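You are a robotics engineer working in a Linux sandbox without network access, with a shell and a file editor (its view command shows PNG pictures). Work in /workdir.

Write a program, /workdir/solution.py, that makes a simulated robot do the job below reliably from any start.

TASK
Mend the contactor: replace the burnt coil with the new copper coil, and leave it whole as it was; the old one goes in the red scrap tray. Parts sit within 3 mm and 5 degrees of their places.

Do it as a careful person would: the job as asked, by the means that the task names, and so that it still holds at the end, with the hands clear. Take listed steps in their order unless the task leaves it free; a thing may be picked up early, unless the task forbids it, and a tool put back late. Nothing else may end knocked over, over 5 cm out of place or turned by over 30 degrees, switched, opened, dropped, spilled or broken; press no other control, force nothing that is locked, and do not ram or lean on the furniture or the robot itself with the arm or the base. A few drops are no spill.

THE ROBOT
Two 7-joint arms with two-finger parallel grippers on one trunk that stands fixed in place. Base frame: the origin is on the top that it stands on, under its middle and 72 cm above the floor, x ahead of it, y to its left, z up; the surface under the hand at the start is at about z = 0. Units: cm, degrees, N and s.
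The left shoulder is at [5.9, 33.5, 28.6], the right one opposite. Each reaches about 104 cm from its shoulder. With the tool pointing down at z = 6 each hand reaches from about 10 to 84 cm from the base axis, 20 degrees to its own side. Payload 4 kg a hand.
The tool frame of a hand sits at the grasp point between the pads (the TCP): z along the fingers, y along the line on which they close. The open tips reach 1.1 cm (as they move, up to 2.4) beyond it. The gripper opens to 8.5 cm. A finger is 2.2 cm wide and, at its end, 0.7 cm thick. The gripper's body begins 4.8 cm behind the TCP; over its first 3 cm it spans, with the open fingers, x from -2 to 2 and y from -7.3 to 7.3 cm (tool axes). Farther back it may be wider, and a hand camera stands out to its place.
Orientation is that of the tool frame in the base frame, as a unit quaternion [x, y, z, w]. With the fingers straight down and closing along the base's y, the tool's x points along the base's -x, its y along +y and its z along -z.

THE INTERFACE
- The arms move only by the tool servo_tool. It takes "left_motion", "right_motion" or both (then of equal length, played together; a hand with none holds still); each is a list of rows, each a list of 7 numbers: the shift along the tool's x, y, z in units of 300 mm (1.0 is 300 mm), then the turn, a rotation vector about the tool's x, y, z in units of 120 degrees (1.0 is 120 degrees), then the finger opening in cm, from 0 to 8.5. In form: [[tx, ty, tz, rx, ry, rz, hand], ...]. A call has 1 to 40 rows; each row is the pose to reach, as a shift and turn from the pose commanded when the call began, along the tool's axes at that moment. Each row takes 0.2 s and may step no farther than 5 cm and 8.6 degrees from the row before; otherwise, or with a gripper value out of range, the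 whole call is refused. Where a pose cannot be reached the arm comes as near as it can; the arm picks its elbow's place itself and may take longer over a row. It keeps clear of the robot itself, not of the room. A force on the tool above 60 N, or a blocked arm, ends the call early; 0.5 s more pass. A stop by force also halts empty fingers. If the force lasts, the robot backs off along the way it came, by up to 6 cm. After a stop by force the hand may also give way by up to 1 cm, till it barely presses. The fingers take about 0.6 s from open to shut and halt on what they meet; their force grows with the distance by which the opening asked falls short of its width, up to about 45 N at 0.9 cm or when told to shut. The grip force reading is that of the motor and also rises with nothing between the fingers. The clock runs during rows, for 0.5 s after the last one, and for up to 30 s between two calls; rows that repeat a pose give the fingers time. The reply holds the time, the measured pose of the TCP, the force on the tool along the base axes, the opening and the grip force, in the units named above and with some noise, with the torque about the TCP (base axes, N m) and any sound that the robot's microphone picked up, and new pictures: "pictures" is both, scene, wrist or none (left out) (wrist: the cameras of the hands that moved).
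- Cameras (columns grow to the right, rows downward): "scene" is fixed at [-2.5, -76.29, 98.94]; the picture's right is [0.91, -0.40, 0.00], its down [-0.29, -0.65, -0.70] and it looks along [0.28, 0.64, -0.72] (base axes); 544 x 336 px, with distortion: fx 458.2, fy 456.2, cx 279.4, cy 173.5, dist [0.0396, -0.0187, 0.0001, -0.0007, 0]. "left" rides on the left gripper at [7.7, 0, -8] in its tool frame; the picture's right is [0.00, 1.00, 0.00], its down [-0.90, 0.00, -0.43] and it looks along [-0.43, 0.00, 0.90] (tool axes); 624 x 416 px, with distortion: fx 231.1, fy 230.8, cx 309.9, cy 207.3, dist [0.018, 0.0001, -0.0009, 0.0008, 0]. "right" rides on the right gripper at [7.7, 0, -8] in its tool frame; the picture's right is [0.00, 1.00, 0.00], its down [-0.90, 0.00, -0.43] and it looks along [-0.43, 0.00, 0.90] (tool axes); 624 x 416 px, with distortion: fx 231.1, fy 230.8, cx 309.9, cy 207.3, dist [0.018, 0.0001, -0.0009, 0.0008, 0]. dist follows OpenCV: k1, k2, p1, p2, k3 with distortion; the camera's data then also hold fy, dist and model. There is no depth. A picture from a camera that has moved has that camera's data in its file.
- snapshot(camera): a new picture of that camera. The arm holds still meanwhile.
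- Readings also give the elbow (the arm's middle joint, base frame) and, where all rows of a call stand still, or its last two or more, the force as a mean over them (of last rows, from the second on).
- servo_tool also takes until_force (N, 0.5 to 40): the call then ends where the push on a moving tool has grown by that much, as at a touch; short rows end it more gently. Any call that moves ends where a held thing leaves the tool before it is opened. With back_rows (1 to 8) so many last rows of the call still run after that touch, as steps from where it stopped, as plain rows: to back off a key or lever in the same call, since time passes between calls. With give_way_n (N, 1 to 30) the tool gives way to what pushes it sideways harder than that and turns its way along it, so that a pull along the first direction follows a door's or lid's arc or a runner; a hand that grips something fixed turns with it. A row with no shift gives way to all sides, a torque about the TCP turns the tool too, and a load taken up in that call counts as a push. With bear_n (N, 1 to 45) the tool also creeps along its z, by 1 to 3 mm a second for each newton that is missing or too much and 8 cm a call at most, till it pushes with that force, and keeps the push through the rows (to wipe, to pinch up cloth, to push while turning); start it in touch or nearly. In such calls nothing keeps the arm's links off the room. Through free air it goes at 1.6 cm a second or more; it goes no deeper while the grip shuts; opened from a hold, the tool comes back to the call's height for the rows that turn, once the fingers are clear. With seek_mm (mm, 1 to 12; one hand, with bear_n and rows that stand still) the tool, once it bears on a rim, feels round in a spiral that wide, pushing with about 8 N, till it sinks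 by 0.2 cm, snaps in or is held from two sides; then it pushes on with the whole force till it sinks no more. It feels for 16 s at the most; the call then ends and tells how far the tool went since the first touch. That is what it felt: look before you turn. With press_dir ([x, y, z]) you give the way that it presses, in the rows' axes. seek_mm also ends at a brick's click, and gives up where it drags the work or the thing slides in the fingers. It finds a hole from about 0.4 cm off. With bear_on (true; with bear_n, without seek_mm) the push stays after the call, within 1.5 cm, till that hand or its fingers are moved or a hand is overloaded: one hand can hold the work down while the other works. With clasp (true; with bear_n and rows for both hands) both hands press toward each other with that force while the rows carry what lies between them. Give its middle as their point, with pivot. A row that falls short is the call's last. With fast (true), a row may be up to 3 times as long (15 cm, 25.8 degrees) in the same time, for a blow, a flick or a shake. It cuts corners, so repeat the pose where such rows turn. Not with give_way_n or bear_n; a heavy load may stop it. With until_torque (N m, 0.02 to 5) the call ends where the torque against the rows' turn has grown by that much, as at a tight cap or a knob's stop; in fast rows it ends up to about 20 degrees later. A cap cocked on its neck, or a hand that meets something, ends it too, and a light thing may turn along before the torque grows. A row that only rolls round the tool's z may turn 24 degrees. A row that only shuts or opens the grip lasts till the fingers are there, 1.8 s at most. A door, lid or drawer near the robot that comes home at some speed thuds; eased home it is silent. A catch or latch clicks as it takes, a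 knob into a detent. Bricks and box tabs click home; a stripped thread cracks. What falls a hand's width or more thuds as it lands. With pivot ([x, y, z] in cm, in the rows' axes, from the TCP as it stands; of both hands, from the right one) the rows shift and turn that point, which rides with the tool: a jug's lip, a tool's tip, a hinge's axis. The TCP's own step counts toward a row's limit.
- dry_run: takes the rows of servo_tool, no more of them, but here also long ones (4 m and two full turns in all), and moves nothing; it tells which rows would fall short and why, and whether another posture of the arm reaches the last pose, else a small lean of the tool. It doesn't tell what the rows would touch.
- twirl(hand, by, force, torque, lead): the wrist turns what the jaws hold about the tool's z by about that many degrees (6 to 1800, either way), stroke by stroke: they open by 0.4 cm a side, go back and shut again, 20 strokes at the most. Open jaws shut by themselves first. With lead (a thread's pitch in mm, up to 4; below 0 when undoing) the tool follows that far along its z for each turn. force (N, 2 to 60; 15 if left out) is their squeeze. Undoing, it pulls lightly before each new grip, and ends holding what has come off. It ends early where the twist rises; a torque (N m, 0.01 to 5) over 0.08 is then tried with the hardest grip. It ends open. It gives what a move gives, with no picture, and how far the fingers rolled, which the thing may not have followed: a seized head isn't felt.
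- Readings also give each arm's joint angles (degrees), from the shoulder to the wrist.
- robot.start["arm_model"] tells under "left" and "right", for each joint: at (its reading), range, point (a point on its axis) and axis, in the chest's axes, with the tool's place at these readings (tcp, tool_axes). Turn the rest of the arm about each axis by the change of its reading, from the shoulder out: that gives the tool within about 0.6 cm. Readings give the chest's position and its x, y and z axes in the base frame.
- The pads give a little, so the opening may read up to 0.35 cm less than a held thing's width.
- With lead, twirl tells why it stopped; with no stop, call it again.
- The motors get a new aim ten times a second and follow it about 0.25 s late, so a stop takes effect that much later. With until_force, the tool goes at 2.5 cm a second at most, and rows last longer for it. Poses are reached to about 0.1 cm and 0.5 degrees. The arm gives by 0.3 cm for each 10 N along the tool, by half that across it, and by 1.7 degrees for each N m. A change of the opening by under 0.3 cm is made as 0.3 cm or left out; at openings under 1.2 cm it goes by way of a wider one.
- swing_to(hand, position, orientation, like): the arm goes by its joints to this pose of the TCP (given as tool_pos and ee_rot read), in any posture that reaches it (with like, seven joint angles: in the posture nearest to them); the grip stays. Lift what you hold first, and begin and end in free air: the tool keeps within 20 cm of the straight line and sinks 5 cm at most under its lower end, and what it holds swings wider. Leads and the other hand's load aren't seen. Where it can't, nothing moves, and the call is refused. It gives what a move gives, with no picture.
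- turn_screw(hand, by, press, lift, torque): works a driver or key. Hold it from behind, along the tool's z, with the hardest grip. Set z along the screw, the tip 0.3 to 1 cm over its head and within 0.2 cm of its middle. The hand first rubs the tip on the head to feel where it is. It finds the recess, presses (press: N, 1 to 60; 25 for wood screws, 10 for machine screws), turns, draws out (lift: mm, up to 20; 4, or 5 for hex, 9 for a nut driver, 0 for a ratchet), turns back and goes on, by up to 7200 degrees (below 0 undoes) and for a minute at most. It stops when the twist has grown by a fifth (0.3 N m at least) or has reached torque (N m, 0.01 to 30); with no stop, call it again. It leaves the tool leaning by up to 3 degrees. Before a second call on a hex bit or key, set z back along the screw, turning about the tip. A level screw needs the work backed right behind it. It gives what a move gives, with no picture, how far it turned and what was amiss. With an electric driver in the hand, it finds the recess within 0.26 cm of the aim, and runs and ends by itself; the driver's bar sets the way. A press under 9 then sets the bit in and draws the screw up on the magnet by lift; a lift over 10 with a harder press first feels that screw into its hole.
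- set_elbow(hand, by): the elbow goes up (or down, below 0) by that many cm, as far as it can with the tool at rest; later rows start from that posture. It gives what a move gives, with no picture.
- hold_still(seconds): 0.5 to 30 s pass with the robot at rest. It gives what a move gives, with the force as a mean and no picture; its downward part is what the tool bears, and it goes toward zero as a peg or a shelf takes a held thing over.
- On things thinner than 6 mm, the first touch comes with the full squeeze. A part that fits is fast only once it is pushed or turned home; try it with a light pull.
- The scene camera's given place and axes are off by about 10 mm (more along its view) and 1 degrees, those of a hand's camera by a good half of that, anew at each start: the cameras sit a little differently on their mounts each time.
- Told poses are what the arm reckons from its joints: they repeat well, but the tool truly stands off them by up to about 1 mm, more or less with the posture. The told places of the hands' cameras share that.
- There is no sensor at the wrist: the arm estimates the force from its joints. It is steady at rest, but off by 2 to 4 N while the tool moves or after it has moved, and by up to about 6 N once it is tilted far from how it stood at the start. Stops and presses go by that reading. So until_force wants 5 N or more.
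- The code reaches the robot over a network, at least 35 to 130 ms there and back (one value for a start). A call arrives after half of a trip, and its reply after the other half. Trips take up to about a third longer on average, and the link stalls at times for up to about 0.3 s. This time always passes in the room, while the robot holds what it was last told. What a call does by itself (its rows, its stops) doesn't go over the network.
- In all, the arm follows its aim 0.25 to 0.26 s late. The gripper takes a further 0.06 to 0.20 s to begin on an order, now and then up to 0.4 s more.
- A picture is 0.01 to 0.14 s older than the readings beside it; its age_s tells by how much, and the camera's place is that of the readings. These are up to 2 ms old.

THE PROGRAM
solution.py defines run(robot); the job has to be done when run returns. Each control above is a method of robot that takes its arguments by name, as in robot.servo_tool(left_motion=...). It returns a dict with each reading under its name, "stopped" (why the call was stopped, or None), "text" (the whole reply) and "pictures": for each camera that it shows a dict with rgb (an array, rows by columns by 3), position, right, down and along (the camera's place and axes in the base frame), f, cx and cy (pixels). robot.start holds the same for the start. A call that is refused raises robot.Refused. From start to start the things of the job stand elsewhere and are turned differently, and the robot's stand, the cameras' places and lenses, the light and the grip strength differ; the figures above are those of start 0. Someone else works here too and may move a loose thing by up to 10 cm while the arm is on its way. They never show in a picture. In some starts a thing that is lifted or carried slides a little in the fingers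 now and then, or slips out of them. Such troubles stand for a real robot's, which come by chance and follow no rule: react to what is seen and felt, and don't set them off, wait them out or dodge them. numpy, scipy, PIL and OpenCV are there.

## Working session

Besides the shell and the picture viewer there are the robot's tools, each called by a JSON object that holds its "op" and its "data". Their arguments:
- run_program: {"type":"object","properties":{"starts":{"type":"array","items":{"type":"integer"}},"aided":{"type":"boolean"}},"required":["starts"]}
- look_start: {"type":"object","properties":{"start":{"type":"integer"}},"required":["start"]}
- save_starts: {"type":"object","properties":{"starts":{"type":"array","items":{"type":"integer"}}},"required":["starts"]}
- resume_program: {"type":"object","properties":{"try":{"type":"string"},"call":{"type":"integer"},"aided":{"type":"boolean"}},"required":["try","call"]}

Start 0 reads:
clock: 0.0
left_tool_pos: [42.54, 17.48, 28.79]
left_ee_rot: [0.0, 1.0, 0.0, 0.0]
left_contact_force: [0.0, 0.0, 0.0]
left_ft_torque: [0.0, 0.0, 0.0]
left_finger_gap: 8.51
left_finger_force: 0.1
left_joint angles: [-7.4, 17.8, -40.3, 93.5, 11.9, 73.1, 144.9]
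left_elbow: [18.2, 35.31, 68.8]
right_tool_pos: [43.15, -15.93, 30.63]
right_ee_rot: [0.0, 1.0, 0.0, 0.001]
right_contact_force: [0.0, 0.0, 0.0]
right_ft_torque: [0.0, 0.0, 0.0]
right_finger_gap: 8.51
right_finger_force: 0.0
right_joint angles: [-21.4, 50.6, -101.4, 88.5, 50.2, 99.6, 105.3]
right_elbow: [35.39, -45.89, 55.8]
chest position: [0.01, 0.01, 28.57]
chest axes: [[1.0, 0.0004, 0.0], [-0.0004, 1.0, 0.0], [0.0, 0.0, 1.0]]
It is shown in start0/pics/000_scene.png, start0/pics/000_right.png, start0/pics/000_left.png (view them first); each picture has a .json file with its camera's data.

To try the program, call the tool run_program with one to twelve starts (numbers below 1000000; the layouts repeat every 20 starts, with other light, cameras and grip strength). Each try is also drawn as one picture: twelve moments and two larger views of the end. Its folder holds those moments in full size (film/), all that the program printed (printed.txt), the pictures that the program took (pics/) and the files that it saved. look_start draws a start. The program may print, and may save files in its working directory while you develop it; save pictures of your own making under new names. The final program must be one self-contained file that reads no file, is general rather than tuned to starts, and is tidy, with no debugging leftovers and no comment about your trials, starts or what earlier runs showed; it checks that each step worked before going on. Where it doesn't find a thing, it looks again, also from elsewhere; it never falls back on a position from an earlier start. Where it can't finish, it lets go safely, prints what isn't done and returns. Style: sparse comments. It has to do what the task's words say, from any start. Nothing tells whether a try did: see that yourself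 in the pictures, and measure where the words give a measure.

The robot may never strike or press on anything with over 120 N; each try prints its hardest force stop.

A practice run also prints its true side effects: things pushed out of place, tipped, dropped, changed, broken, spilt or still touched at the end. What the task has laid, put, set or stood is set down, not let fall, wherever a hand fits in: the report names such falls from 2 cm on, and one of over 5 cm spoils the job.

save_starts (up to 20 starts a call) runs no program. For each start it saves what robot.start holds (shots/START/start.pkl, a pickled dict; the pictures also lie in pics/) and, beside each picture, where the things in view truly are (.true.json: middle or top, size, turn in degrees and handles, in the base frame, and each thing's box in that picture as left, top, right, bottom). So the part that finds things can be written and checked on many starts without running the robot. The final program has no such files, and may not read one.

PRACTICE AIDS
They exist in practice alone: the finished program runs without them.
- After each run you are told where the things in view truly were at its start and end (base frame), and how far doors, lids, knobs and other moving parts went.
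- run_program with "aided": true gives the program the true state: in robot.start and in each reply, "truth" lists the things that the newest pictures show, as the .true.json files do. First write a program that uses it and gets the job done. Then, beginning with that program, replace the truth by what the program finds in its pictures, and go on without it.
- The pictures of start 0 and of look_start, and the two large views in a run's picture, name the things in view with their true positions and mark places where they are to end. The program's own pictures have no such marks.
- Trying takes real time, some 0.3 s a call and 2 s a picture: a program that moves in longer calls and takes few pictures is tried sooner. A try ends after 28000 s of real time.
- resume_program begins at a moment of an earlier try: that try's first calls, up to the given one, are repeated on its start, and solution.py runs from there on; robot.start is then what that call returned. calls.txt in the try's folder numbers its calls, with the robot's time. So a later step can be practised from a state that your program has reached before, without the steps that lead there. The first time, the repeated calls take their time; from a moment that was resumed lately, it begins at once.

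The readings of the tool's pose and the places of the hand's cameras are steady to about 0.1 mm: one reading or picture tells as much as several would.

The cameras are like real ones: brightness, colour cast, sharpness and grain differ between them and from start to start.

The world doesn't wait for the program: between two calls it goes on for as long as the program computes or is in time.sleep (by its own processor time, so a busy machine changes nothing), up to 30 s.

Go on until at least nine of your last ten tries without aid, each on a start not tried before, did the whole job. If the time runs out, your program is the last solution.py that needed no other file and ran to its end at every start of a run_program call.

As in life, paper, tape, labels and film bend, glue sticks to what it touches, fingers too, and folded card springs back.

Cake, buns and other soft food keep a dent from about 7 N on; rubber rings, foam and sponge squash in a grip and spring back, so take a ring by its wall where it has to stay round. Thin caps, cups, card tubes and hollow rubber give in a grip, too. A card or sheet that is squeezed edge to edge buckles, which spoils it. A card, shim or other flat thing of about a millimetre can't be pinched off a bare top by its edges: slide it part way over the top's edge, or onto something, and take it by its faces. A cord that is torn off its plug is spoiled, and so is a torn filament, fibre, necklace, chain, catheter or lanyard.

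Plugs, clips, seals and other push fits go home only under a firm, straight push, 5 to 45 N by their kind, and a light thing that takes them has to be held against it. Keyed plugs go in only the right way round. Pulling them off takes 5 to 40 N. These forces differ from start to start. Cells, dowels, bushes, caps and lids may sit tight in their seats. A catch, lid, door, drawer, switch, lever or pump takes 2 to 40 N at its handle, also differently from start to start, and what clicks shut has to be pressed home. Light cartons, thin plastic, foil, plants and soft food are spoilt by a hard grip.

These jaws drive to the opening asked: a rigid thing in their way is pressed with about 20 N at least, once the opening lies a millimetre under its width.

```bash
cd /workdir; ls -laR . | head -50; cat start0/pics/*.json
```

```text
.:
total 16
drwxr-xr-x  4 agent agent 4096 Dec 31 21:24 .
drwxr-xr-x 22 root  root  4096 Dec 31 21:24 ..
drwxr-xr-x  2 agent agent 4096 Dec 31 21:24 pics
drwxr-xr-x  3 agent agent 4096 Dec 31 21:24 start0

./pics:
total 8
drwxr-xr-x 2 agent agent 4096 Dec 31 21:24 .
drwxr-xr-x 4 agent agent 4096 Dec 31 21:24 ..

./start0:
total 12
drwxr-xr-x 3 agent agent 4096 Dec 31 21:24 .
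drwxr-xr-x 4 agent agent 4096 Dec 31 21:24 ..
drwxr-xr-x 2 agent agent 4096 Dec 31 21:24 pics

./start0/pics:
total 952
drwxr-xr-x 2 agent agent   4096 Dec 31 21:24 .
drwxr-xr-x 3 agent agent   4096 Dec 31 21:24 ..
-rw-r--r-- 1 agent agent    270 Jan  1  1970 000_left.json
-rw-r--r-- 1 agent agent 324625 Jan  1  1970 000_left.png
-rw-r--r-- 1 agent agent    270 Jan  1  1970 000_right.json
-rw-r--r-- 1 agent agent 331925 Jan  1  1970 000_right.png
-rw-r--r-- 1 agent agent    274 Jan  1  1970 000_scene.json
-rw-r--r-- 1 agent agent 288880 Jan  1  1970 000_scene.png
{"position": [34.76, 17.41, 36.65], "right": [-0.0012, 1.0, 0.0029], "down": [0.9025, -0.0001, 0.4306], "along": [0.4306, 0.0031, -0.9025], "f": 231.1, "cx": 309.9, "cy": 207.3, "fy": 230.8, "dist": [0.018, 0.0001, -0.0009, 0.0008, 0], "model": "radial", "age_s": 0.076}{"position": [35.47, -15.91, 38.61], "right": [-0.001, 1.0, 0.0031], "down": [0.9022, -0.0004, 0.4313], "along": [0.4313, 0.0033, -0.9022], "f": 231.1, "cx": 309.9, "cy": 207.3, "fy": 230.8, "dist": [0.018, 0.0001, -0.0009, 0.0008, 0], "model": "radial", "age_s": 0.068}{"position": [-2.5, -76.29, 98.94], "right": [0.9145, -0.4047, 0.0], "down": [-0.2895, -0.6544, -0.6986], "along": [0.2827, 0.6388, -0.7156], "f": 458.2, "cx": 279.4, "cy": 173.5, "fy": 456.2, "dist": [0.0396, -0.0187, 0.0001, -0.0007, 0], "model": "radial", "age_s": 0.073}
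```

View /workdir/start0/pics/000_scene.png

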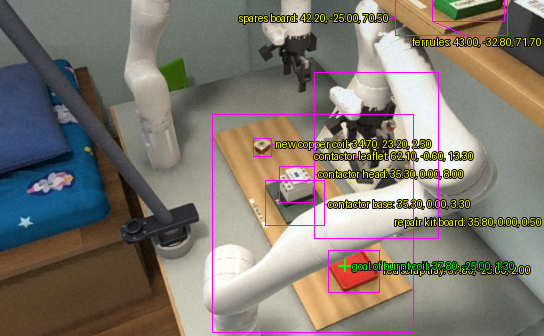

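View /workdir/start0/pics/000_right.png

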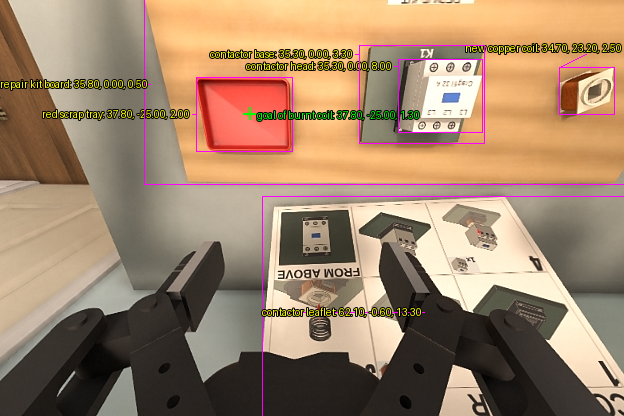

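View /workdir/start0/pics/000_left.png

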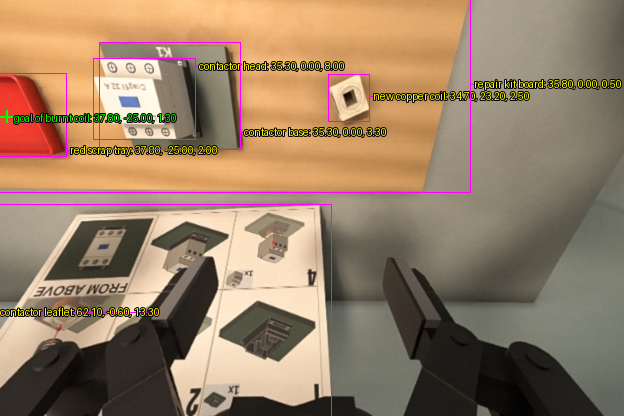

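{"op": "save_starts", "data": {"starts": [0,1,2,3,4,5,6,7,8,9,10,11,12,13,14,15,16,17,18,19]}}

```text
shots/0: start.pkl, pics/000_scene.true.json, pics/000_right.true.json, pics/000_left.true.json
shots/1: start.pkl, pics/000_scene.true.json, pics/000_right.true.json, pics/000_left.true.json
shots/2: start.pkl, pics/000_scene.true.json, pics/000_right.true.json, pics/000_left.true.json
shots/3: start.pkl, pics/000_scene.true.json, pics/000_right.true.json, pics/000_left.true.json
shots/4: start.pkl, pics/000_scene.true.json, pics/000_right.true.json, pics/000_left.true.json
shots/5: start.pkl, pics/000_scene.true.json, pics/000_right.true.json, pics/000_left.true.json
shots/6: start.pkl, pics/000_scene.true.json, pics/000_right.true.json, pics/000_left.true.json
shots/7: start.pkl, pics/000_scene.true.json, pics/000_right.true.json, pics/000_left.true.json
shots/8: start.pkl, pics/000_scene.true.json, pics/000_right.true.json, pics/000_left.true.json
shots/9: start.pkl, pics/000_scene.true.json, pics/000_right.true.json, pics/000_left.true.json
shots/10: start.pkl, pics/000_scene.true.json, pics/000_right.true.json, pics/000_left.true.json
shots/11: start.pkl, pics/000_scene.true.json, pics/000_right.true.json, pics/000_left.true.json
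shots/12: start.pkl, pics/000_scene.true.json, pics/000_right.true.json, pics/000_left.true.json
shots/13: start.pkl, pics/000_scene.true.json, pics/000_right.true.json, pics/000_left.true.json
shots/14: start.pkl, pics/000_scene.true.json, pics/000_right.true.json, pics/000_left.true.json
shots/15: start.pkl, pics/000_scene.true.json, pics/000_right.true.json, pics/000_left.true.json
shots/16: start.pkl, pics/000_scene.true.json, pics/000_right.true.json, pics/000_left.true.json
shots/17: start.pkl, pics/000_scene.true.json, pics/000_right.true.json, pics/000_left.true.json
shots/18: start.pkl, pics/000_scene.true.json, pics/000_right.true.json, pics/000_left.true.json
shots/19: start.pkl, pics/000_scene.true.json, pics/000_right.true.json, pics/000_left.true.json
```

{"op": "look_start", "data": {"start": 1}}

```text
clock: 0.0
left_tool_pos: [49.77, 21.82, 25.47]
left_ee_rot: [0.0, 1.0, 0.0, 0.0]
left_contact_force: [0.0, 0.0, 0.0]
left_ft_torque: [0.0, 0.0, 0.0]
left_finger_gap: 8.51
left_finger_force: 0.1
left_joint angles: [-14.8, 28.7, -45.1, 87.6, 20.9, 72.5, 146.8]
left_elbow: [24.99, 38.82, 65.72]
right_tool_pos: [51.88, -16.16, 23.38]
right_ee_rot: [0.001, 1.0, 0.001, 0.001]
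right_contact_force: [0.0, 0.0, 0.0]
right_ft_torque: [0.0, 0.0, 0.0]
right_finger_gap: 8.51
right_finger_force: 0.1
right_joint angles: [-4.8, 33.9, -41.7, 82.7, 23.0, 72.0, 140.7]
right_elbow: [29.01, -35.6, 63.79]
chest position: [0.0, 0.0, 28.57]
chest axes: [[1.0, 0.0, 0.0], [0.0, 1.0, 0.0], [0.0, 0.0, 1.0]]
pictures: runs/002_start1/pics/000_scene.png, runs/002_start1/pics/000_right.png, runs/002_start1/pics/000_left.png
```

```bash
cd /workdir; ls shots/0 shots/0/pics; cat shots/0/pics/000_scene.true.json; echo; cat shots/0/pics/000_right.true.json; python3 -c "
import pickle
s=pickle.load(open('shots/0/start.pkl','rb'))
for k,v in s.items():
    if k=='pictures':
        for c,p in v.items(): print(c,{a:(b if a!='rgb' else b.shape) for a,b in p.items()})
    else: print(k,':',v)
"; nproc; free -g; python3 -V; pip list 2>/dev/null
```

```text
shots/0:
pics
start.pkl

shots/0/pics:
000_left.json
000_left.png
000_left.true.json
000_right.json
000_right.png
000_right.true.json
000_scene.json
000_scene.png
000_scene.true.json
{"time_s": 0.0, "things": [{"name": "new copper coil", "centre": [34.7, 23.2, 2.5], "size": [4.4, 3.8, 3.2], "yaw": 24.0, "tilt": 0, "foot_top_z": [0.9, 4.1], "box": [253, 138, 271, 156]}, {"name": "contactor head", "centre": [35.3, 0.0, 8.0], "size": [5.6, 7.6, 6.8], "yaw": -90.0, "tilt": 0, "foot_top_z": [4.6, 11.4], "box": [279, 166, 314, 202]}, {"name": "red scrap tray", "top": [37.8, -25.0, 1.3], "size": [11.6, 8.6], "yaw": -90.0}, {"name": "red scrap tray", "centre": [37.8, -25.0, 2.0], "size": [13.0, 10.0, 2.2], "yaw": -90.0, "tilt": 0, "foot_top_z": [0.9, 3.1], "box": [328, 250, 379, 292]}, {"name": "contactor base", "centre": [35.3, 0.0, 3.3], "size": [15.0, 12.4, 4.7], "yaw": -90.0, "tilt": 0, "foot_top_z": [0.9, 5.6], "box": [265, 180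, 324, 225]}, {"name": "contactor leaflet", "centre": [62.1, -0.6, 13.3], "size": [42.0, 19.3, 26.5], "yaw": -87.0, "tilt": 0, "foot_top_z": [0.0, 26.5], "box": [314, 72, 438, 238]}, {"name": "repair kit board", "centre": [35.8, 0.0, 0.5], "size": [74.0, 26.0, 0.9], "yaw": -90.0, "tilt": 0, "foot_top_z": [0.0, 0.9], "box": [212, 114, 413, 332]}, {"name": "spares board", "centre": [42.2, -25.0, 70.5], "size": [22.4, 10.6, 0.9], "yaw": -90.0, "tilt": 0, "foot_top_z": [70.0, 70.9], "box": [395, -1, 507, 35]}, {"name": "ferrules", "centre": [43.0, -32.8, 71.7], "size": [7.6, 4.6, 1.6], "yaw": 0.0, "tilt": 0, "foot_top_z": [70.9, 72.5], "box": [432, -1, 504, 21]}]}
{"time_s": 0.0, "things": [{"name": "new copper coil", "centre": [34.7, 23.2, 2.5], "size": [4.4, 3.8, 3.2], "yaw": 24.0, "tilt": 0, "foot_top_z": [0.9, 4.1], "box": [559, 67, 614, 114]}, {"name": "contactor head", "centre": [35.3, 0.0, 8.0], "size": [5.6, 7.6, 6.8], "yaw": -90.0, "tilt": 0, "foot_top_z": [4.6, 11.4], "box": [398, 59, 482, 132]}, {"name": "red scrap tray", "top": [37.8, -25.0, 1.3], "size": [11.6, 8.6], "yaw": -90.0}, {"name": "red scrap tray", "centre": [37.8, -25.0, 2.0], "size": [13.0, 10.0, 2.2], "yaw": -90.0, "tilt": 0, "foot_top_z": [0.9, 3.1], "box": [196, 77, 292, 151]}, {"name": "contactor base", "centre": [35.3, 0.0, 3.3], "size": [15.0, 12.4, 4.7], "yaw": -90.0, "tilt": 0, "foot_top_z": [0.9, 5.6], "box": [359, 45, 484, 143]}, {"name": "contactor leaflet", "centre": [62.1, -0.6, 13.3], "size": [42.0, 19.3, 26.5], "yaw": -87.0, "tilt": 0, "foot_top_z": [0.0, 26.5], "box": [262, 196, 638, 424]}, {"name": "repair kit board", "centre": [35.8, 0.0, 0.5], "size": [74.0, 26.0, 0.9], "yaw": -90.0, "tilt": 0, "foot_top_z": [0.0, 0.9], "box": [144, -11, 639, 184]}, {"name": "spares board", "centre":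 [42.2, -25.0, 70.5], "size": [22.4, 10.6, 0.9], "yaw": -90.0, "tilt": 0, "foot_top_z": [70.0, 70.9]}, {"name": "ferrules", "centre": [43.0, -32.8, 71.7], "size": [7.6, 4.6, 1.6], "yaw": 0.0, "tilt": 0, "foot_top_z": [70.9, 72.5]}]}stopped : None
text : clock: 0.0
left_tool_pos: [42.54, 17.48, 28.79]
left_ee_rot: [0.0, 1.0, 0.0, 0.0]
left_contact_force: [0.0, 0.0, 0.0]
left_ft_torque: [0.0, 0.0, 0.0]
left_finger_gap: 8.51
left_finger_force: 0.1
left_joint angles: [-7.4, 17.8, -40.3, 93.5, 11.9, 73.1, 144.9]
left_elbow: [18.2, 35.31, 68.8]
right_tool_pos: [43.15, -15.93, 30.63]
right_ee_rot: [0.0, 1.0, 0.0, 0.001]
right_contact_force: [0.0, 0.0, 0.0]
right_ft_torque: [0.0, 0.0, 0.0]
right_finger_gap: 8.51
right_finger_force: 0.0
right_joint angles: [-21.4, 50.6, -101.4, 88.5, 50.2, 99.6, 105.3]
right_elbow: [35.39, -45.89, 55.8]
chest position: [0.01, 0.01, 28.57]
chest axes: [[1.0, 0.0004, 0.0], [-0.0004, 1.0, 0.0], [0.0, 0.0, 1.0]]
clock : 0.0
left_tool_pos : [42.54, 17.48, 28.79]
left_ee_rot : [0.0, 1.0, 0.0, 0.0]
left_contact_force : [0.0, 0.0, 0.0]
left_ft_torque : [0.0, 0.0, 0.0]
left_finger_gap : 8.51
left_finger_force : 0.1
left_joint angles : [-7.4, 17.8, -40.3, 93.5, 11.9, 73.1, 144.9]
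left_elbow : [18.2, 35.31, 68.8]
right_tool_pos : [43.15, -15.93, 30.63]
right_ee_rot : [0.0, 1.0, 0.0, 0.001]
right_contact_force : [0.0, 0.0, 0.0]
right_ft_torque : [0.0, 0.0, 0.0]
right_finger_gap : 8.51
right_finger_force : 0.0
right_joint angles : [-21.4, 50.6, -101.4, 88.5, 50.2, 99.6, 105.3]
right_elbow : [35.39, -45.89, 55.8]
chest position : [0.01, 0.01, 28.57]
chest axes : [[1.0, 0.0004, 0.0], [-0.0004, 1.0, 0.0], [0.0, 0.0, 1.0]]
scene {'position': array([ -2.5 , -76.29,  98.94]), 'right': array([ 0.9145, -0.4047,  0.    ]), 'down': array([-0.2895, -0.6544, -0.6986]), 'along': array([ 0.2827,  0.6388, -0.7156]), 'f': 458.2, 'cx': 279.4, 'cy': 173.5, 'fy': 456.2, 'dist': array([ 0.0396, -0.0187,  0.0001, -0.0007,  0.    ]), 'model': 'radial', 'age_s': 0.073, 'rgb': (336, 544, 3)}
right {'position': array([ 35.47, -15.91,  38.61]), 'right': array([-0.001 ,  1.    ,  0.0031]), 'down': array([ 9.022e-01, -4.000e-04,  4.313e-01]), 'along': array([ 0.4313,  0.0033, -0.9022]), 'f': 231.1, 'cx': 309.9, 'cy': 207.3, 'fy': 230.8, 'dist': array([ 0.018 ,  0.0001, -0.0009,  0.0008,  0.    ]), 'model': 'radial', 'age_s': 0.068, 'rgb': (416, 624, 3)}
left {'position': array([34.76, 17.41, 36.65]), 'right': array([-0.0012,  1.    ,  0.0029]), 'down': array([ 9.025e-01, -1.000e-04,  4.306e-01]), 'along': array([ 0.4306,  0.0031, -0.9025]), 'f': 231.1, 'cx': 309.9, 'cy': 207.3, 'fy': 230.8, 'dist': array([ 0.018 ,  0.0001, -0.0009,  0.0008,  0.    ]), 'model': 'radial', 'age_s': 0.076, 'rgb': (416, 624, 3)}
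arm_model : {'left': {'at': [-7.41, 17.78, -40.31, 93.53, 11.93, 73.07, 144.93], 'range': [[-175.0, 175.0], [-126.0, 126.0], [-175.0, 175.0], [2.0, 145.0], [-175.0, 175.0], [-117.0, 117.0], [-175.0, 175.0]], 'point': [[6.0, 33.0, -12.83], [5.93, 33.53, 0.0], [12.22, 34.99, 20.04], [18.26, 35.29, 40.2], [34.26, 23.31, 34.25], [42.55, 17.48, 31.17], [42.54, 17.47, 14.42]], 'axis': [[0.0, 0.0, -1.0], [-0.129, 0.9916, 0.0], [0.3028, 0.0394, 0.9522], [0.5125, 0.8356, -0.1975], [0.7833, -0.5492, -0.2911], [0.5742, 0.8187, 0.0002], [0.0002, 0.0002, -1.0]], 'slides': [False, False, False, False, False, False, False], 'tcp': [42.55, 17.47, 0.22], 'tool_axes': [[-1.0, -0.0005, -0.0002], [-0.0005, 1.0, 0.0002], [0.0002, 0.0002, -1.0]]}, 'right': {'at': [-21.36, 50.56, -101.36, 88.52, 50.23, 99.64, 105.26], 'range': [[-175.0, 175.0], [-126.0, 126.0], [-175.0, 175.0], [2.0, 145.0], [-175.0, 175.0], [-117.0, 117.0], [-175.0, 175.0]], 'point': [[6.0, -33.0, -12.83], [5.8, -33.5, 0.0], [20.7, -40.01, 13.37], [35.42, -45.9, 27.22], [40.4, -26.05, 31.21], [43.13, -15.97, 32.99], [43.13, -15.95, 16.25]], 'axis': [[0.0, 0.0, 1.0], [0.3642, 0.9313, 0.0], [-0.7192, 0.2813, -0.6353], [-0.6518, 0.0434, 0.7572], [-0.259, -0.9511, -0.1684], [-0.9648, 0.2629, -0.0007], [-0.0009, -0.0007, 1.0]], 'slides': [False, False, False, False, False, False, False], 'tcp': [43.14, -15.94, 2.04], 'tool_axes': [[-1.0, -0.0003, -0.0009], [-0.0003, 1.0, 0.0007], [0.0009, 0.0007, -1.0]]}}
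2
               total        used        free      shared  buff/cache   available
Mem:               3           0           3           0           0           3
Swap:              0           0           0
Python 3.13.15
```

View /workdir/runs/002_start1/pics/000_scene.png

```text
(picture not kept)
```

```bash
cd /workdir; python3 -c "
import json,pickle
for i in range(20):
    t=json.load(open(f'shots/{i}/pics/000_scene.true.json'))
    t2=json.load(open(f'shots/{i}/pics/000_left.true.json'))
    s=pickle.load(open(f'shots/{i}/start.pkl','rb'))
    print('==',i,s['left_tool_pos'],s['right_tool_pos'],s['left_elbow'],s['right_elbow'],s['chest position'], s['pictures']['scene']['position'], s['pictures']['left']['f'])
    seen=set()
    for x in t['things']+t2['things']:
        if 'centre' in x and x['name'] not in seen:
            seen.add(x['name'])
            print('   ',x['name'],x['centre'],x['size'],x['yaw'],x['tilt'])
"

```

```text
== 0 [42.54, 17.48, 28.79] [43.15, -15.93, 30.63] [18.2, 35.31, 68.8] [35.39, -45.89, 55.8] [0.01, 0.01, 28.57] [ -2.5  -76.29  98.94] 231.1
    new copper coil [34.7, 23.2, 2.5] [4.4, 3.8, 3.2] 24.0 0
    contactor head [35.3, 0.0, 8.0] [5.6, 7.6, 6.8] -90.0 0
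    red scrap tray [37.8, -25.0, 2.0] [13.0, 10.0, 2.2] -90.0 0
    contactor base [35.3, 0.0, 3.3] [15.0, 12.4, 4.7] -90.0 0
    contactor leaflet [62.1, -0.6, 13.3] [42.0, 19.3, 26.5] -87.0 0
    repair kit board [35.8, 0.0, 0.5] [74.0, 26.0, 0.9] -90.0 0
    spares board [42.2, -25.0, 70.5] [22.4, 10.6, 0.9] -90.0 0
    ferrules [43.0, -32.8, 71.7] [7.6, 4.6, 1.6] 0.0 0
== 1 [49.77, 21.82, 25.47] [51.88, -16.16, 23.38] [24.99, 38.82, 65.72] [29.01, -35.6, 63.79] [0.0, 0.0, 28.57] [ -60.53 -130.98  153.37] 231.1
    new copper coil [27.4, 18.3, 2.5] [4.4, 3.8, 3.2] -145.0 0
    contactor head [35.3, 5.0, 8.0] [5.6, 7.6, 6.8] -90.0 0
    contactor leaflet [62.3, 9.9, 13.3] [42.0, 19.3, 26.5] -88.0 0
    red scrap tray [37.8, -20.0, 2.0] [13.0, 10.0, 2.2] -90.0 0
    contactor base [35.3, 5.0, 3.3] [15.0, 12.4, 4.7] -90.0 0
    repair kit board [35.8, 5.0, 0.5] [74.0, 26.0, 0.9] -90.0 0
== 2 [42.71, 16.83, 26.11] [33.82, -16.31, 25.55] [15.49, 1.4, 54.7] [11.51, -33.6, 70.3] [-0.0, 0.01, 28.59] [ 5.11 63.37 64.91] 231.1
    new copper coil [22.5, 25.9, 2.5] [4.4, 3.8, 3.2] 122.0 0
    contactor head [25.3, 0.0, 8.0] [5.6, 7.6, 6.8] -90.0 0
    contactor leaflet [51.4, 3.7, 13.3] [42.0, 19.3, 26.5] -91.0 0
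    red scrap tray [27.8, -25.0, 2.0] [13.0, 10.0, 2.2] -90.0 0
    contactor base [25.3, 0.0, 3.3] [15.0, 12.4, 4.7] -90.0 0
    repair kit board [25.8, 0.0, 0.5] [74.0, 26.0, 0.9] -90.0 0
== 3 [54.62, 30.79, 27.39] [43.87, -13.82, 23.37] [25.8, 19.0, 63.0] [22.8, -33.31, 67.2] [0.0, -0.0, 28.57] [ -74.55 -127.93  144.24] 231.1
    new copper coil [27.2, 18.5, 2.5] [4.4, 3.8, 3.2] -50.0 0
    contactor head [30.3, 5.0, 8.0] [5.6, 7.6, 6.8] -90.0 0
    contactor leaflet [57.3, -2.4, 13.3] [42.0, 19.3, 26.5] -90.0 0
    red scrap tray [32.8, -20.0, 2.0] [13.0, 10.0, 2.2] -90.0 0
    contactor base [30.3, 5.0, 3.3] [15.0, 12.4, 4.7] -90.0 0
    repair kit board [30.8, 5.0, 0.5] [74.0, 26.0, 0.9] -90.0 0
    blue strap link [50.0, 23.5, 71.5] [1.5, 5.6, 1.1] -90.0 0
== 4 [46.39, 28.16, 26.45] [44.04, -13.19, 23.29] [22.82, 47.7, 64.3] [23.2, -33.0, 66.99] [-0.01, 0.01, 28.56] [ 1.61 45.52 78.87] 231.1
    new copper coil [29.6, 17.5, 2.5] [4.4, 3.8, 3.2] -7.0 0
    contactor head [30.3, 5.0, 8.0] [5.6, 7.6, 6.8] -90.0 0
    contactor leaflet [56.6, 2.2, 13.3] [42.0, 19.3, 26.5] -93.0 0
    red scrap tray [32.8, -20.0, 2.0] [13.0, 10.0, 2.2] -90.0 0
    contactor base [30.3, 5.0, 3.3] [15.0, 12.4, 4.7] -90.0 0
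    repair kit board [30.8, 5.0, 0.5] [74.0, 26.0, 0.9] -90.0 0
== 5 [24.71, 61.53, 34.75] [44.6, -11.09, 27.44] [6.0, 36.8, 70.49] [22.4, -31.6, 67.3] [-0.0, 0.01, 28.58] [-33.43 -43.05 106.07] 231.1
    new copper coil [35.0, 25.0, 2.5] [4.4, 3.8, 3.2] -61.0 0
    contactor head [35.3, 10.0, 8.0] [5.6, 7.6, 6.8] -90.0 0
    red scrap tray [37.8, -15.0, 2.0] [13.0, 10.0, 2.2] -90.0 0
    contactor leaflet [60.6, 4.1, 13.3] [42.0, 19.3, 26.5] -90.0 0
    contactor base [35.3, 10.0, 3.3] [15.0, 12.4, 4.7] -90.0 0
    repair kit board [35.8, 10.0, 0.5] [74.0, 26.0, 0.9] -90.0 0
    spares board [42.2, -15.0, 70.5] [22.4, 10.6, 0.9] -90.0 0
    fuses [43.0, -15.0, 71.7] [7.6, 4.6, 1.6] 0.0 0
    links [43.0, -7.2, 71.7] [7.6, 4.6, 1.6] 0.0 0
== 6 [37.16, 6.0, 23.29] [38.71, -24.87, 32.2] [18.71, 27.22, 68.31] [15.41, -4.42, 58.01] [0.01, 0.02, 28.57] [-54.72  96.65 107.81] 231.1
    new copper coil [30.5, 21.2, 2.5] [4.4, 3.8, 3.2] -52.0 0
    contactor head [25.3, -5.0, 8.0] [5.6, 7.6, 6.8] -90.0 0
    contactor leaflet [51.6, 2.6, 13.3] [42.0, 19.3, 26.5] -91.0 0
    contactor base [25.3, -5.0, 3.3] [15.0, 12.4, 4.7] -90.0 0
    repair kit board [25.8, -5.0, 0.5] [74.0, 26.0, 0.9] -90.0 0
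    red scrap tray [27.8, -30.0, 2.0] [13.0, 10.0, 2.2] -90.0 0
    spares board [32.2, -30.0, 70.5] [22.4, 10.6, 0.9] -90.0 0
    links [33.0, -22.2, 71.7] [7.6, 4.6, 1.6] 0.0 0
    fuses [33.0, -30.0, 71.7] [7.6, 4.6, 1.6] 0.0 0
    motor kit board [51.2, -5.0, 70.7] [74.0, 26.0, 1.4] -90.0 0
== 7 [40.08, 36.81, 30.96] [45.94, -1.86, 23.28] [13.59, 53.61, 64.51] [24.4, -22.11, 64.81] [-0.02, -0.0, 28.59] [ -3.96 -31.16  81.64] 231.1
    new copper coil [30.4, 30.9, 2.5] [4.4, 3.8, 3.2] 139.0 0
    contactor head [30.3, 10.0, 8.0] [5.6, 7.6, 6.8] -90.0 0
    contactor leaflet [55.9, 0.0, 13.3] [42.0, 19.3, 26.5] -90.0 0
    red scrap tray [32.8, -15.0, 2.0] [13.0, 10.0, 2.2] -90.0 0
    contactor base [30.3, 10.0, 3.3] [15.0, 12.4, 4.7] -90.0 0
    repair kit board [30.8, 10.0, 0.5] [74.0, 26.0, 0.9] -90.0 0
== 8 [51.18, 18.09, 23.29] [42.95, -16.5, 26.31] [31.8, 42.12, 60.51] [19.3, -34.02, 68.51] [-0.01, -0.0, 28.57] [-1.83 39.25 77.7 ] 231.1
    new copper coil [37.1, 22.9, 2.5] [4.4, 3.8, 3.2] -165.0 0
    contactor head [30.3, 0.0, 8.0] [5.6, 7.6, 6.8] -90.0 0
    contactor leaflet [55.9, -10.5, 13.3] [42.0, 19.3, 26.5] -89.0 0
    red scrap tray [32.8, -25.0, 2.0] [13.0, 10.0, 2.2] -90.0 0
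    contactor base [30.3, 0.0, 3.3] [15.0, 12.4, 4.7] -90.0 0
    repair kit board [30.8, 0.0, 0.5] [74.0, 26.0, 0.9] -90.0 0
== 9 [50.78, 36.82, 28.93] [45.15, -8.5, 23.32] [23.8, 21.19, 64.8] [24.31, -28.72, 66.29] [0.01, 0.0, 28.57] [ -50.88 -100.84  106.28] 231.1
    new copper coil [30.1, 30.2, 2.5] [4.4, 3.8, 3.2] -23.0 0
    contactor head [30.3, 5.0, 8.0] [5.6, 7.6, 6.8] -90.0 0
    contactor leaflet [56.8, -1.0, 13.3] [42.0, 19.3, 26.5] -94.0 0
    red scrap tray [32.8, -20.0, 2.0] [13.0, 10.0, 2.2] -90.0 0
    contactor base [30.3, 5.0, 3.3] [15.0, 12.4, 4.7] -90.0 0
    repair kit board [30.8, 5.0, 0.5] [74.0, 26.0, 0.9] -90.0 0
    blue strap link [50.0, 23.5, 71.5] [1.5, 5.6, 1.1] -90.0 0
== 10 [51.56, 49.74, 29.46] [37.47, 3.16, 23.29] [27.22, 30.4, 64.81] [18.81, -19.1, 66.21] [-0.01, 0.01, 28.57] [-12.41 -41.14  60.77] 231.1
    new copper coil [43.8, 40.4, 2.5] [4.4, 3.8, 3.2] 15.0 0
    contactor head [35.3, 15.0, 8.0] [5.6, 7.6, 6.8] -90.0 0
    contactor base [35.3, 15.0, 3.3] [15.0, 12.4, 4.7] -90.0 0
    red scrap tray [37.8, -10.0, 2.0] [13.0, 10.0, 2.2] -90.0 0
    repair kit board [35.8, 15.0, 0.5] [74.0, 26.0, 0.9] -90.0 0
    contactor leaflet [61.3, 18.7, 13.3] [42.0, 19.3, 26.5] -91.0 0
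== 11 [52.65, 45.9, 23.31] [37.55, 1.83, 23.3] [29.61, 26.17, 62.72] [19.09, -20.39, 66.51] [-0.0, 0.01, 28.6] [-15.16 -41.21  59.78] 231.1
    new copper coil [30.6, 35.0, 2.5] [4.4, 3.8, 3.2] 131.0 0
    contactor head [35.3, 15.0, 8.0] [5.6, 7.6, 6.8] -90.0 0
    red scrap tray [37.8, -10.0, 2.0] [13.0, 10.0, 2.2] -90.0 0
    contactor base [35.3, 15.0, 3.3] [15.0, 12.4, 4.7] -90.0 0
    repair kit board [35.8, 15.0, 0.5] [74.0, 26.0, 0.9] -90.0 0
    contactor leaflet [62.2, 11.6, 13.3] [42.0, 19.3, 26.5] -93.0 0
== 12 [24.8, 28.27, 29.29] [37.6, 0.68, 23.35] [4.89, 52.01, 66.11] [18.79, -21.18, 66.9] [-0.0, 0.01, 28.57] [-62.14 -64.13  35.52] 231.1
    new copper coil [24.6, 32.8, 2.5] [4.4, 3.8, 3.2] -66.0 0
    contactor head [25.3, 15.0, 8.0] [5.6, 7.6, 6.8] -90.0 0
    contactor leaflet [51.9, 16.3, 13.3] [42.0, 19.3, 26.5] -93.0 0
    red scrap tray [27.8, -10.0, 2.0] [13.0, 10.0, 2.2] -90.0 0
    contactor base [25.3, 15.0, 3.3] [15.0, 12.4, 4.7] -90.0 0
    repair kit board [25.8, 15.0, 0.5] [74.0, 26.0, 0.9] -90.0 0
== 13 [56.7, 25.17, 30.96] [48.73, -24.05, 23.31] [32.48, 45.09, 59.0] [30.0, -48.79, 59.42] [0.0, -0.0, 28.58] [ -6.16 -42.47  83.93] 231.1
    new copper coil [34.4, 24.9, 2.5] [4.4, 3.8, 3.2] 136.0 0
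    contactor head [25.3, 0.0, 8.0] [5.6, 7.6, 6.8] -90.0 0
    red scrap tray [27.8, -25.0, 2.0] [13.0, 10.0, 2.2] -90.0 0
    contactor leaflet [50.4, 6.4, 13.3] [42.0, 19.3, 26.5] -89.0 0
    contactor base [25.3, 0.0, 3.3] [15.0, 12.4, 4.7] -90.0 0
    repair kit board [25.8, 0.0, 0.5] [74.0, 26.0, 0.9] -90.0 0
== 14 [55.5, 39.75, 23.32] [45.8, -3.91, 23.34] [30.0, 22.91, 61.6] [24.89, -24.69, 65.27] [-0.01, 0.0, 28.57] [  9.54 -16.09  95.91] 231.1
    new copper coil [29.4, 22.1, 2.5] [4.4, 3.8, 3.2] -62.0 0
    contactor head [35.3, 10.0, 8.0] [5.6, 7.6, 6.8] -90.0 0
    contactor leaflet [61.2, 10.8, 13.3] [42.0, 19.3, 26.5] -87.0 0
    red scrap tray [37.8, -15.0, 2.0] [13.0, 10.0, 2.2] -90.0 0
    contactor base [35.3, 10.0, 3.3] [15.0, 12.4, 4.7] -90.0 0
    repair kit board [35.8, 10.0, 0.5] [74.0, 26.0, 0.9] -90.0 0
== 15 [48.19, 49.09, 23.31] [37.26, -5.31, 30.51] [24.92, 31.6, 66.2] [15.9, -27.2, 69.1] [-0.0, -0.0, 28.59] [ -3.19 -21.21  83.21] 231.1
    new copper coil [36.5, 27.9, 2.5] [4.4, 3.8, 3.2] -158.0 0
    contactor head [35.3, 15.0, 8.0] [5.6, 7.6, 6.8] -90.0 0
    red scrap tray [37.8, -10.0, 2.0] [13.0, 10.0, 2.2] -90.0 0
    contactor base [35.3, 15.0, 3.3] [15.0, 12.4, 4.7] -90.0 0
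    repair kit board [35.8, 15.0, 0.5] [74.0, 26.0, 0.9] -90.0 0
    contactor leaflet [60.8, 12.2, 13.3] [42.0, 19.3, 26.5] -90.0 0
== 16 [48.23, 31.38, 23.29] [45.04, -9.29, 23.32] [22.8, 14.9, 62.68] [24.09, -29.4, 66.4] [-0.0, -0.01, 28.58] [ -5.15 -36.31  84.69] 231.1
    new copper coil [24.0, 25.7, 2.5] [4.4, 3.8, 3.2] 101.0 0
    contactor head [30.3, 5.0, 8.0] [5.6, 7.6, 6.8] -90.0 0
    contactor leaflet [55.3, 12.4, 13.3] [42.0, 19.3, 26.5] -90.0 0
    red scrap tray [32.8, -20.0, 2.0] [13.0, 10.0, 2.2] -90.0 0
    contactor base [30.3, 5.0, 3.3] [15.0, 12.4, 4.7] -90.0 0
    repair kit board [30.8, 5.0, 0.5] [74.0, 26.0, 0.9] -90.0 0
== 17 [41.69, 19.54, 26.15] [36.41, -9.62, 28.08] [17.58, 36.0, 68.9] [14.69, -29.81, 69.6] [0.0, 0.0, 28.58] [-0.84 -5.09 93.88] 231.1
    new copper coil [30.5, 19.0, 2.5] [4.4, 3.8, 3.2] -4.0 0
    contactor head [30.3, 5.0, 8.0] [5.6, 7.6, 6.8] -90.0 0
    contactor leaflet [56.6, 9.9, 13.3] [42.0, 19.3, 26.5] -90.0 0
    red scrap tray [32.8, -20.0, 2.0] [13.0, 10.0, 2.2] -90.0 0
    contactor base [30.3, 5.0, 3.3] [15.0, 12.4, 4.7] -90.0 0
    repair kit board [30.8, 5.0, 0.5] [74.0, 26.0, 0.9] -90.0 0
== 18 [41.54, 19.56, 28.61] [41.17, -20.51, 27.02] [26.71, 47.19, 62.3] [16.8, -37.1, 69.1] [-0.0, -0.02, 28.59] [-35.02  89.4  123.8 ] 231.1
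    new copper coil [27.1, 19.0, 2.5] [4.4, 3.8, 3.2] -109.0 0
    contactor head [30.3, 0.0, 8.0] [5.6, 7.6, 6.8] -90.0 0
    red scrap tray [32.8, -25.0, 2.0] [13.0, 10.0, 2.2] -90.0 0
    contactor leaflet [56.8, -3.0, 13.3] [42.0, 19.3, 26.5] -92.0 0
    contactor base [30.3, 0.0, 3.3] [15.0, 12.4, 4.7] -90.0 0
    repair kit board [30.8, 0.0, 0.5] [74.0, 26.0, 0.9] -90.0 0
    blue strap link [50.0, 18.5, 71.5] [1.5, 5.6, 1.1] -90.0 0
    spares board [37.2, -25.0, 70.5] [22.4, 10.6, 0.9] -90.0 0
== 19 [33.19, 17.77, 26.23] [36.36, -9.69, 23.31] [9.39, 33.37, 70.51] [16.9, -29.39, 69.1] [-0.03, 0.0, 28.56] [-68.27  93.55 104.92] 231.1
    new copper coil [30.1, 28.3, 2.5] [4.4, 3.8, 3.2] 111.0 0
    contactor head [25.3, 5.0, 8.0] [5.6, 7.6, 6.8] -90.0 0
    red scrap tray [27.8, -20.0, 2.0] [13.0, 10.0, 2.2] -90.0 0
    contactor leaflet [52.6, 12.2, 13.3] [42.0, 19.3, 26.5] -89.0 0
    contactor base [25.3, 5.0, 3.3] [15.0, 12.4, 4.7] -90.0 0
    repair kit board [25.8, 5.0, 0.5] [74.0, 26.0, 0.9] -90.0 0
```

```bash
cd /workdir; mkdir -p v; python3 -c "
import pickle,numpy as np
from PIL import Image
for cam in ['scene','left','right']:
  for part in range(2):
    ims=[pickle.load(open(f'shots/{i}/start.pkl','rb'))['pictures'][cam]['rgb'] for i in range(part*10,part*10+10)]
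    ims+= [ims[0]*0]*2
    M=np.vstack([np.hstack(ims[r*3:r*3+3]) for r in range(4)])
    Image.fromarray(M).save(f'v/m_{cam}{part}.png')
"

```

```text
(no output)
```

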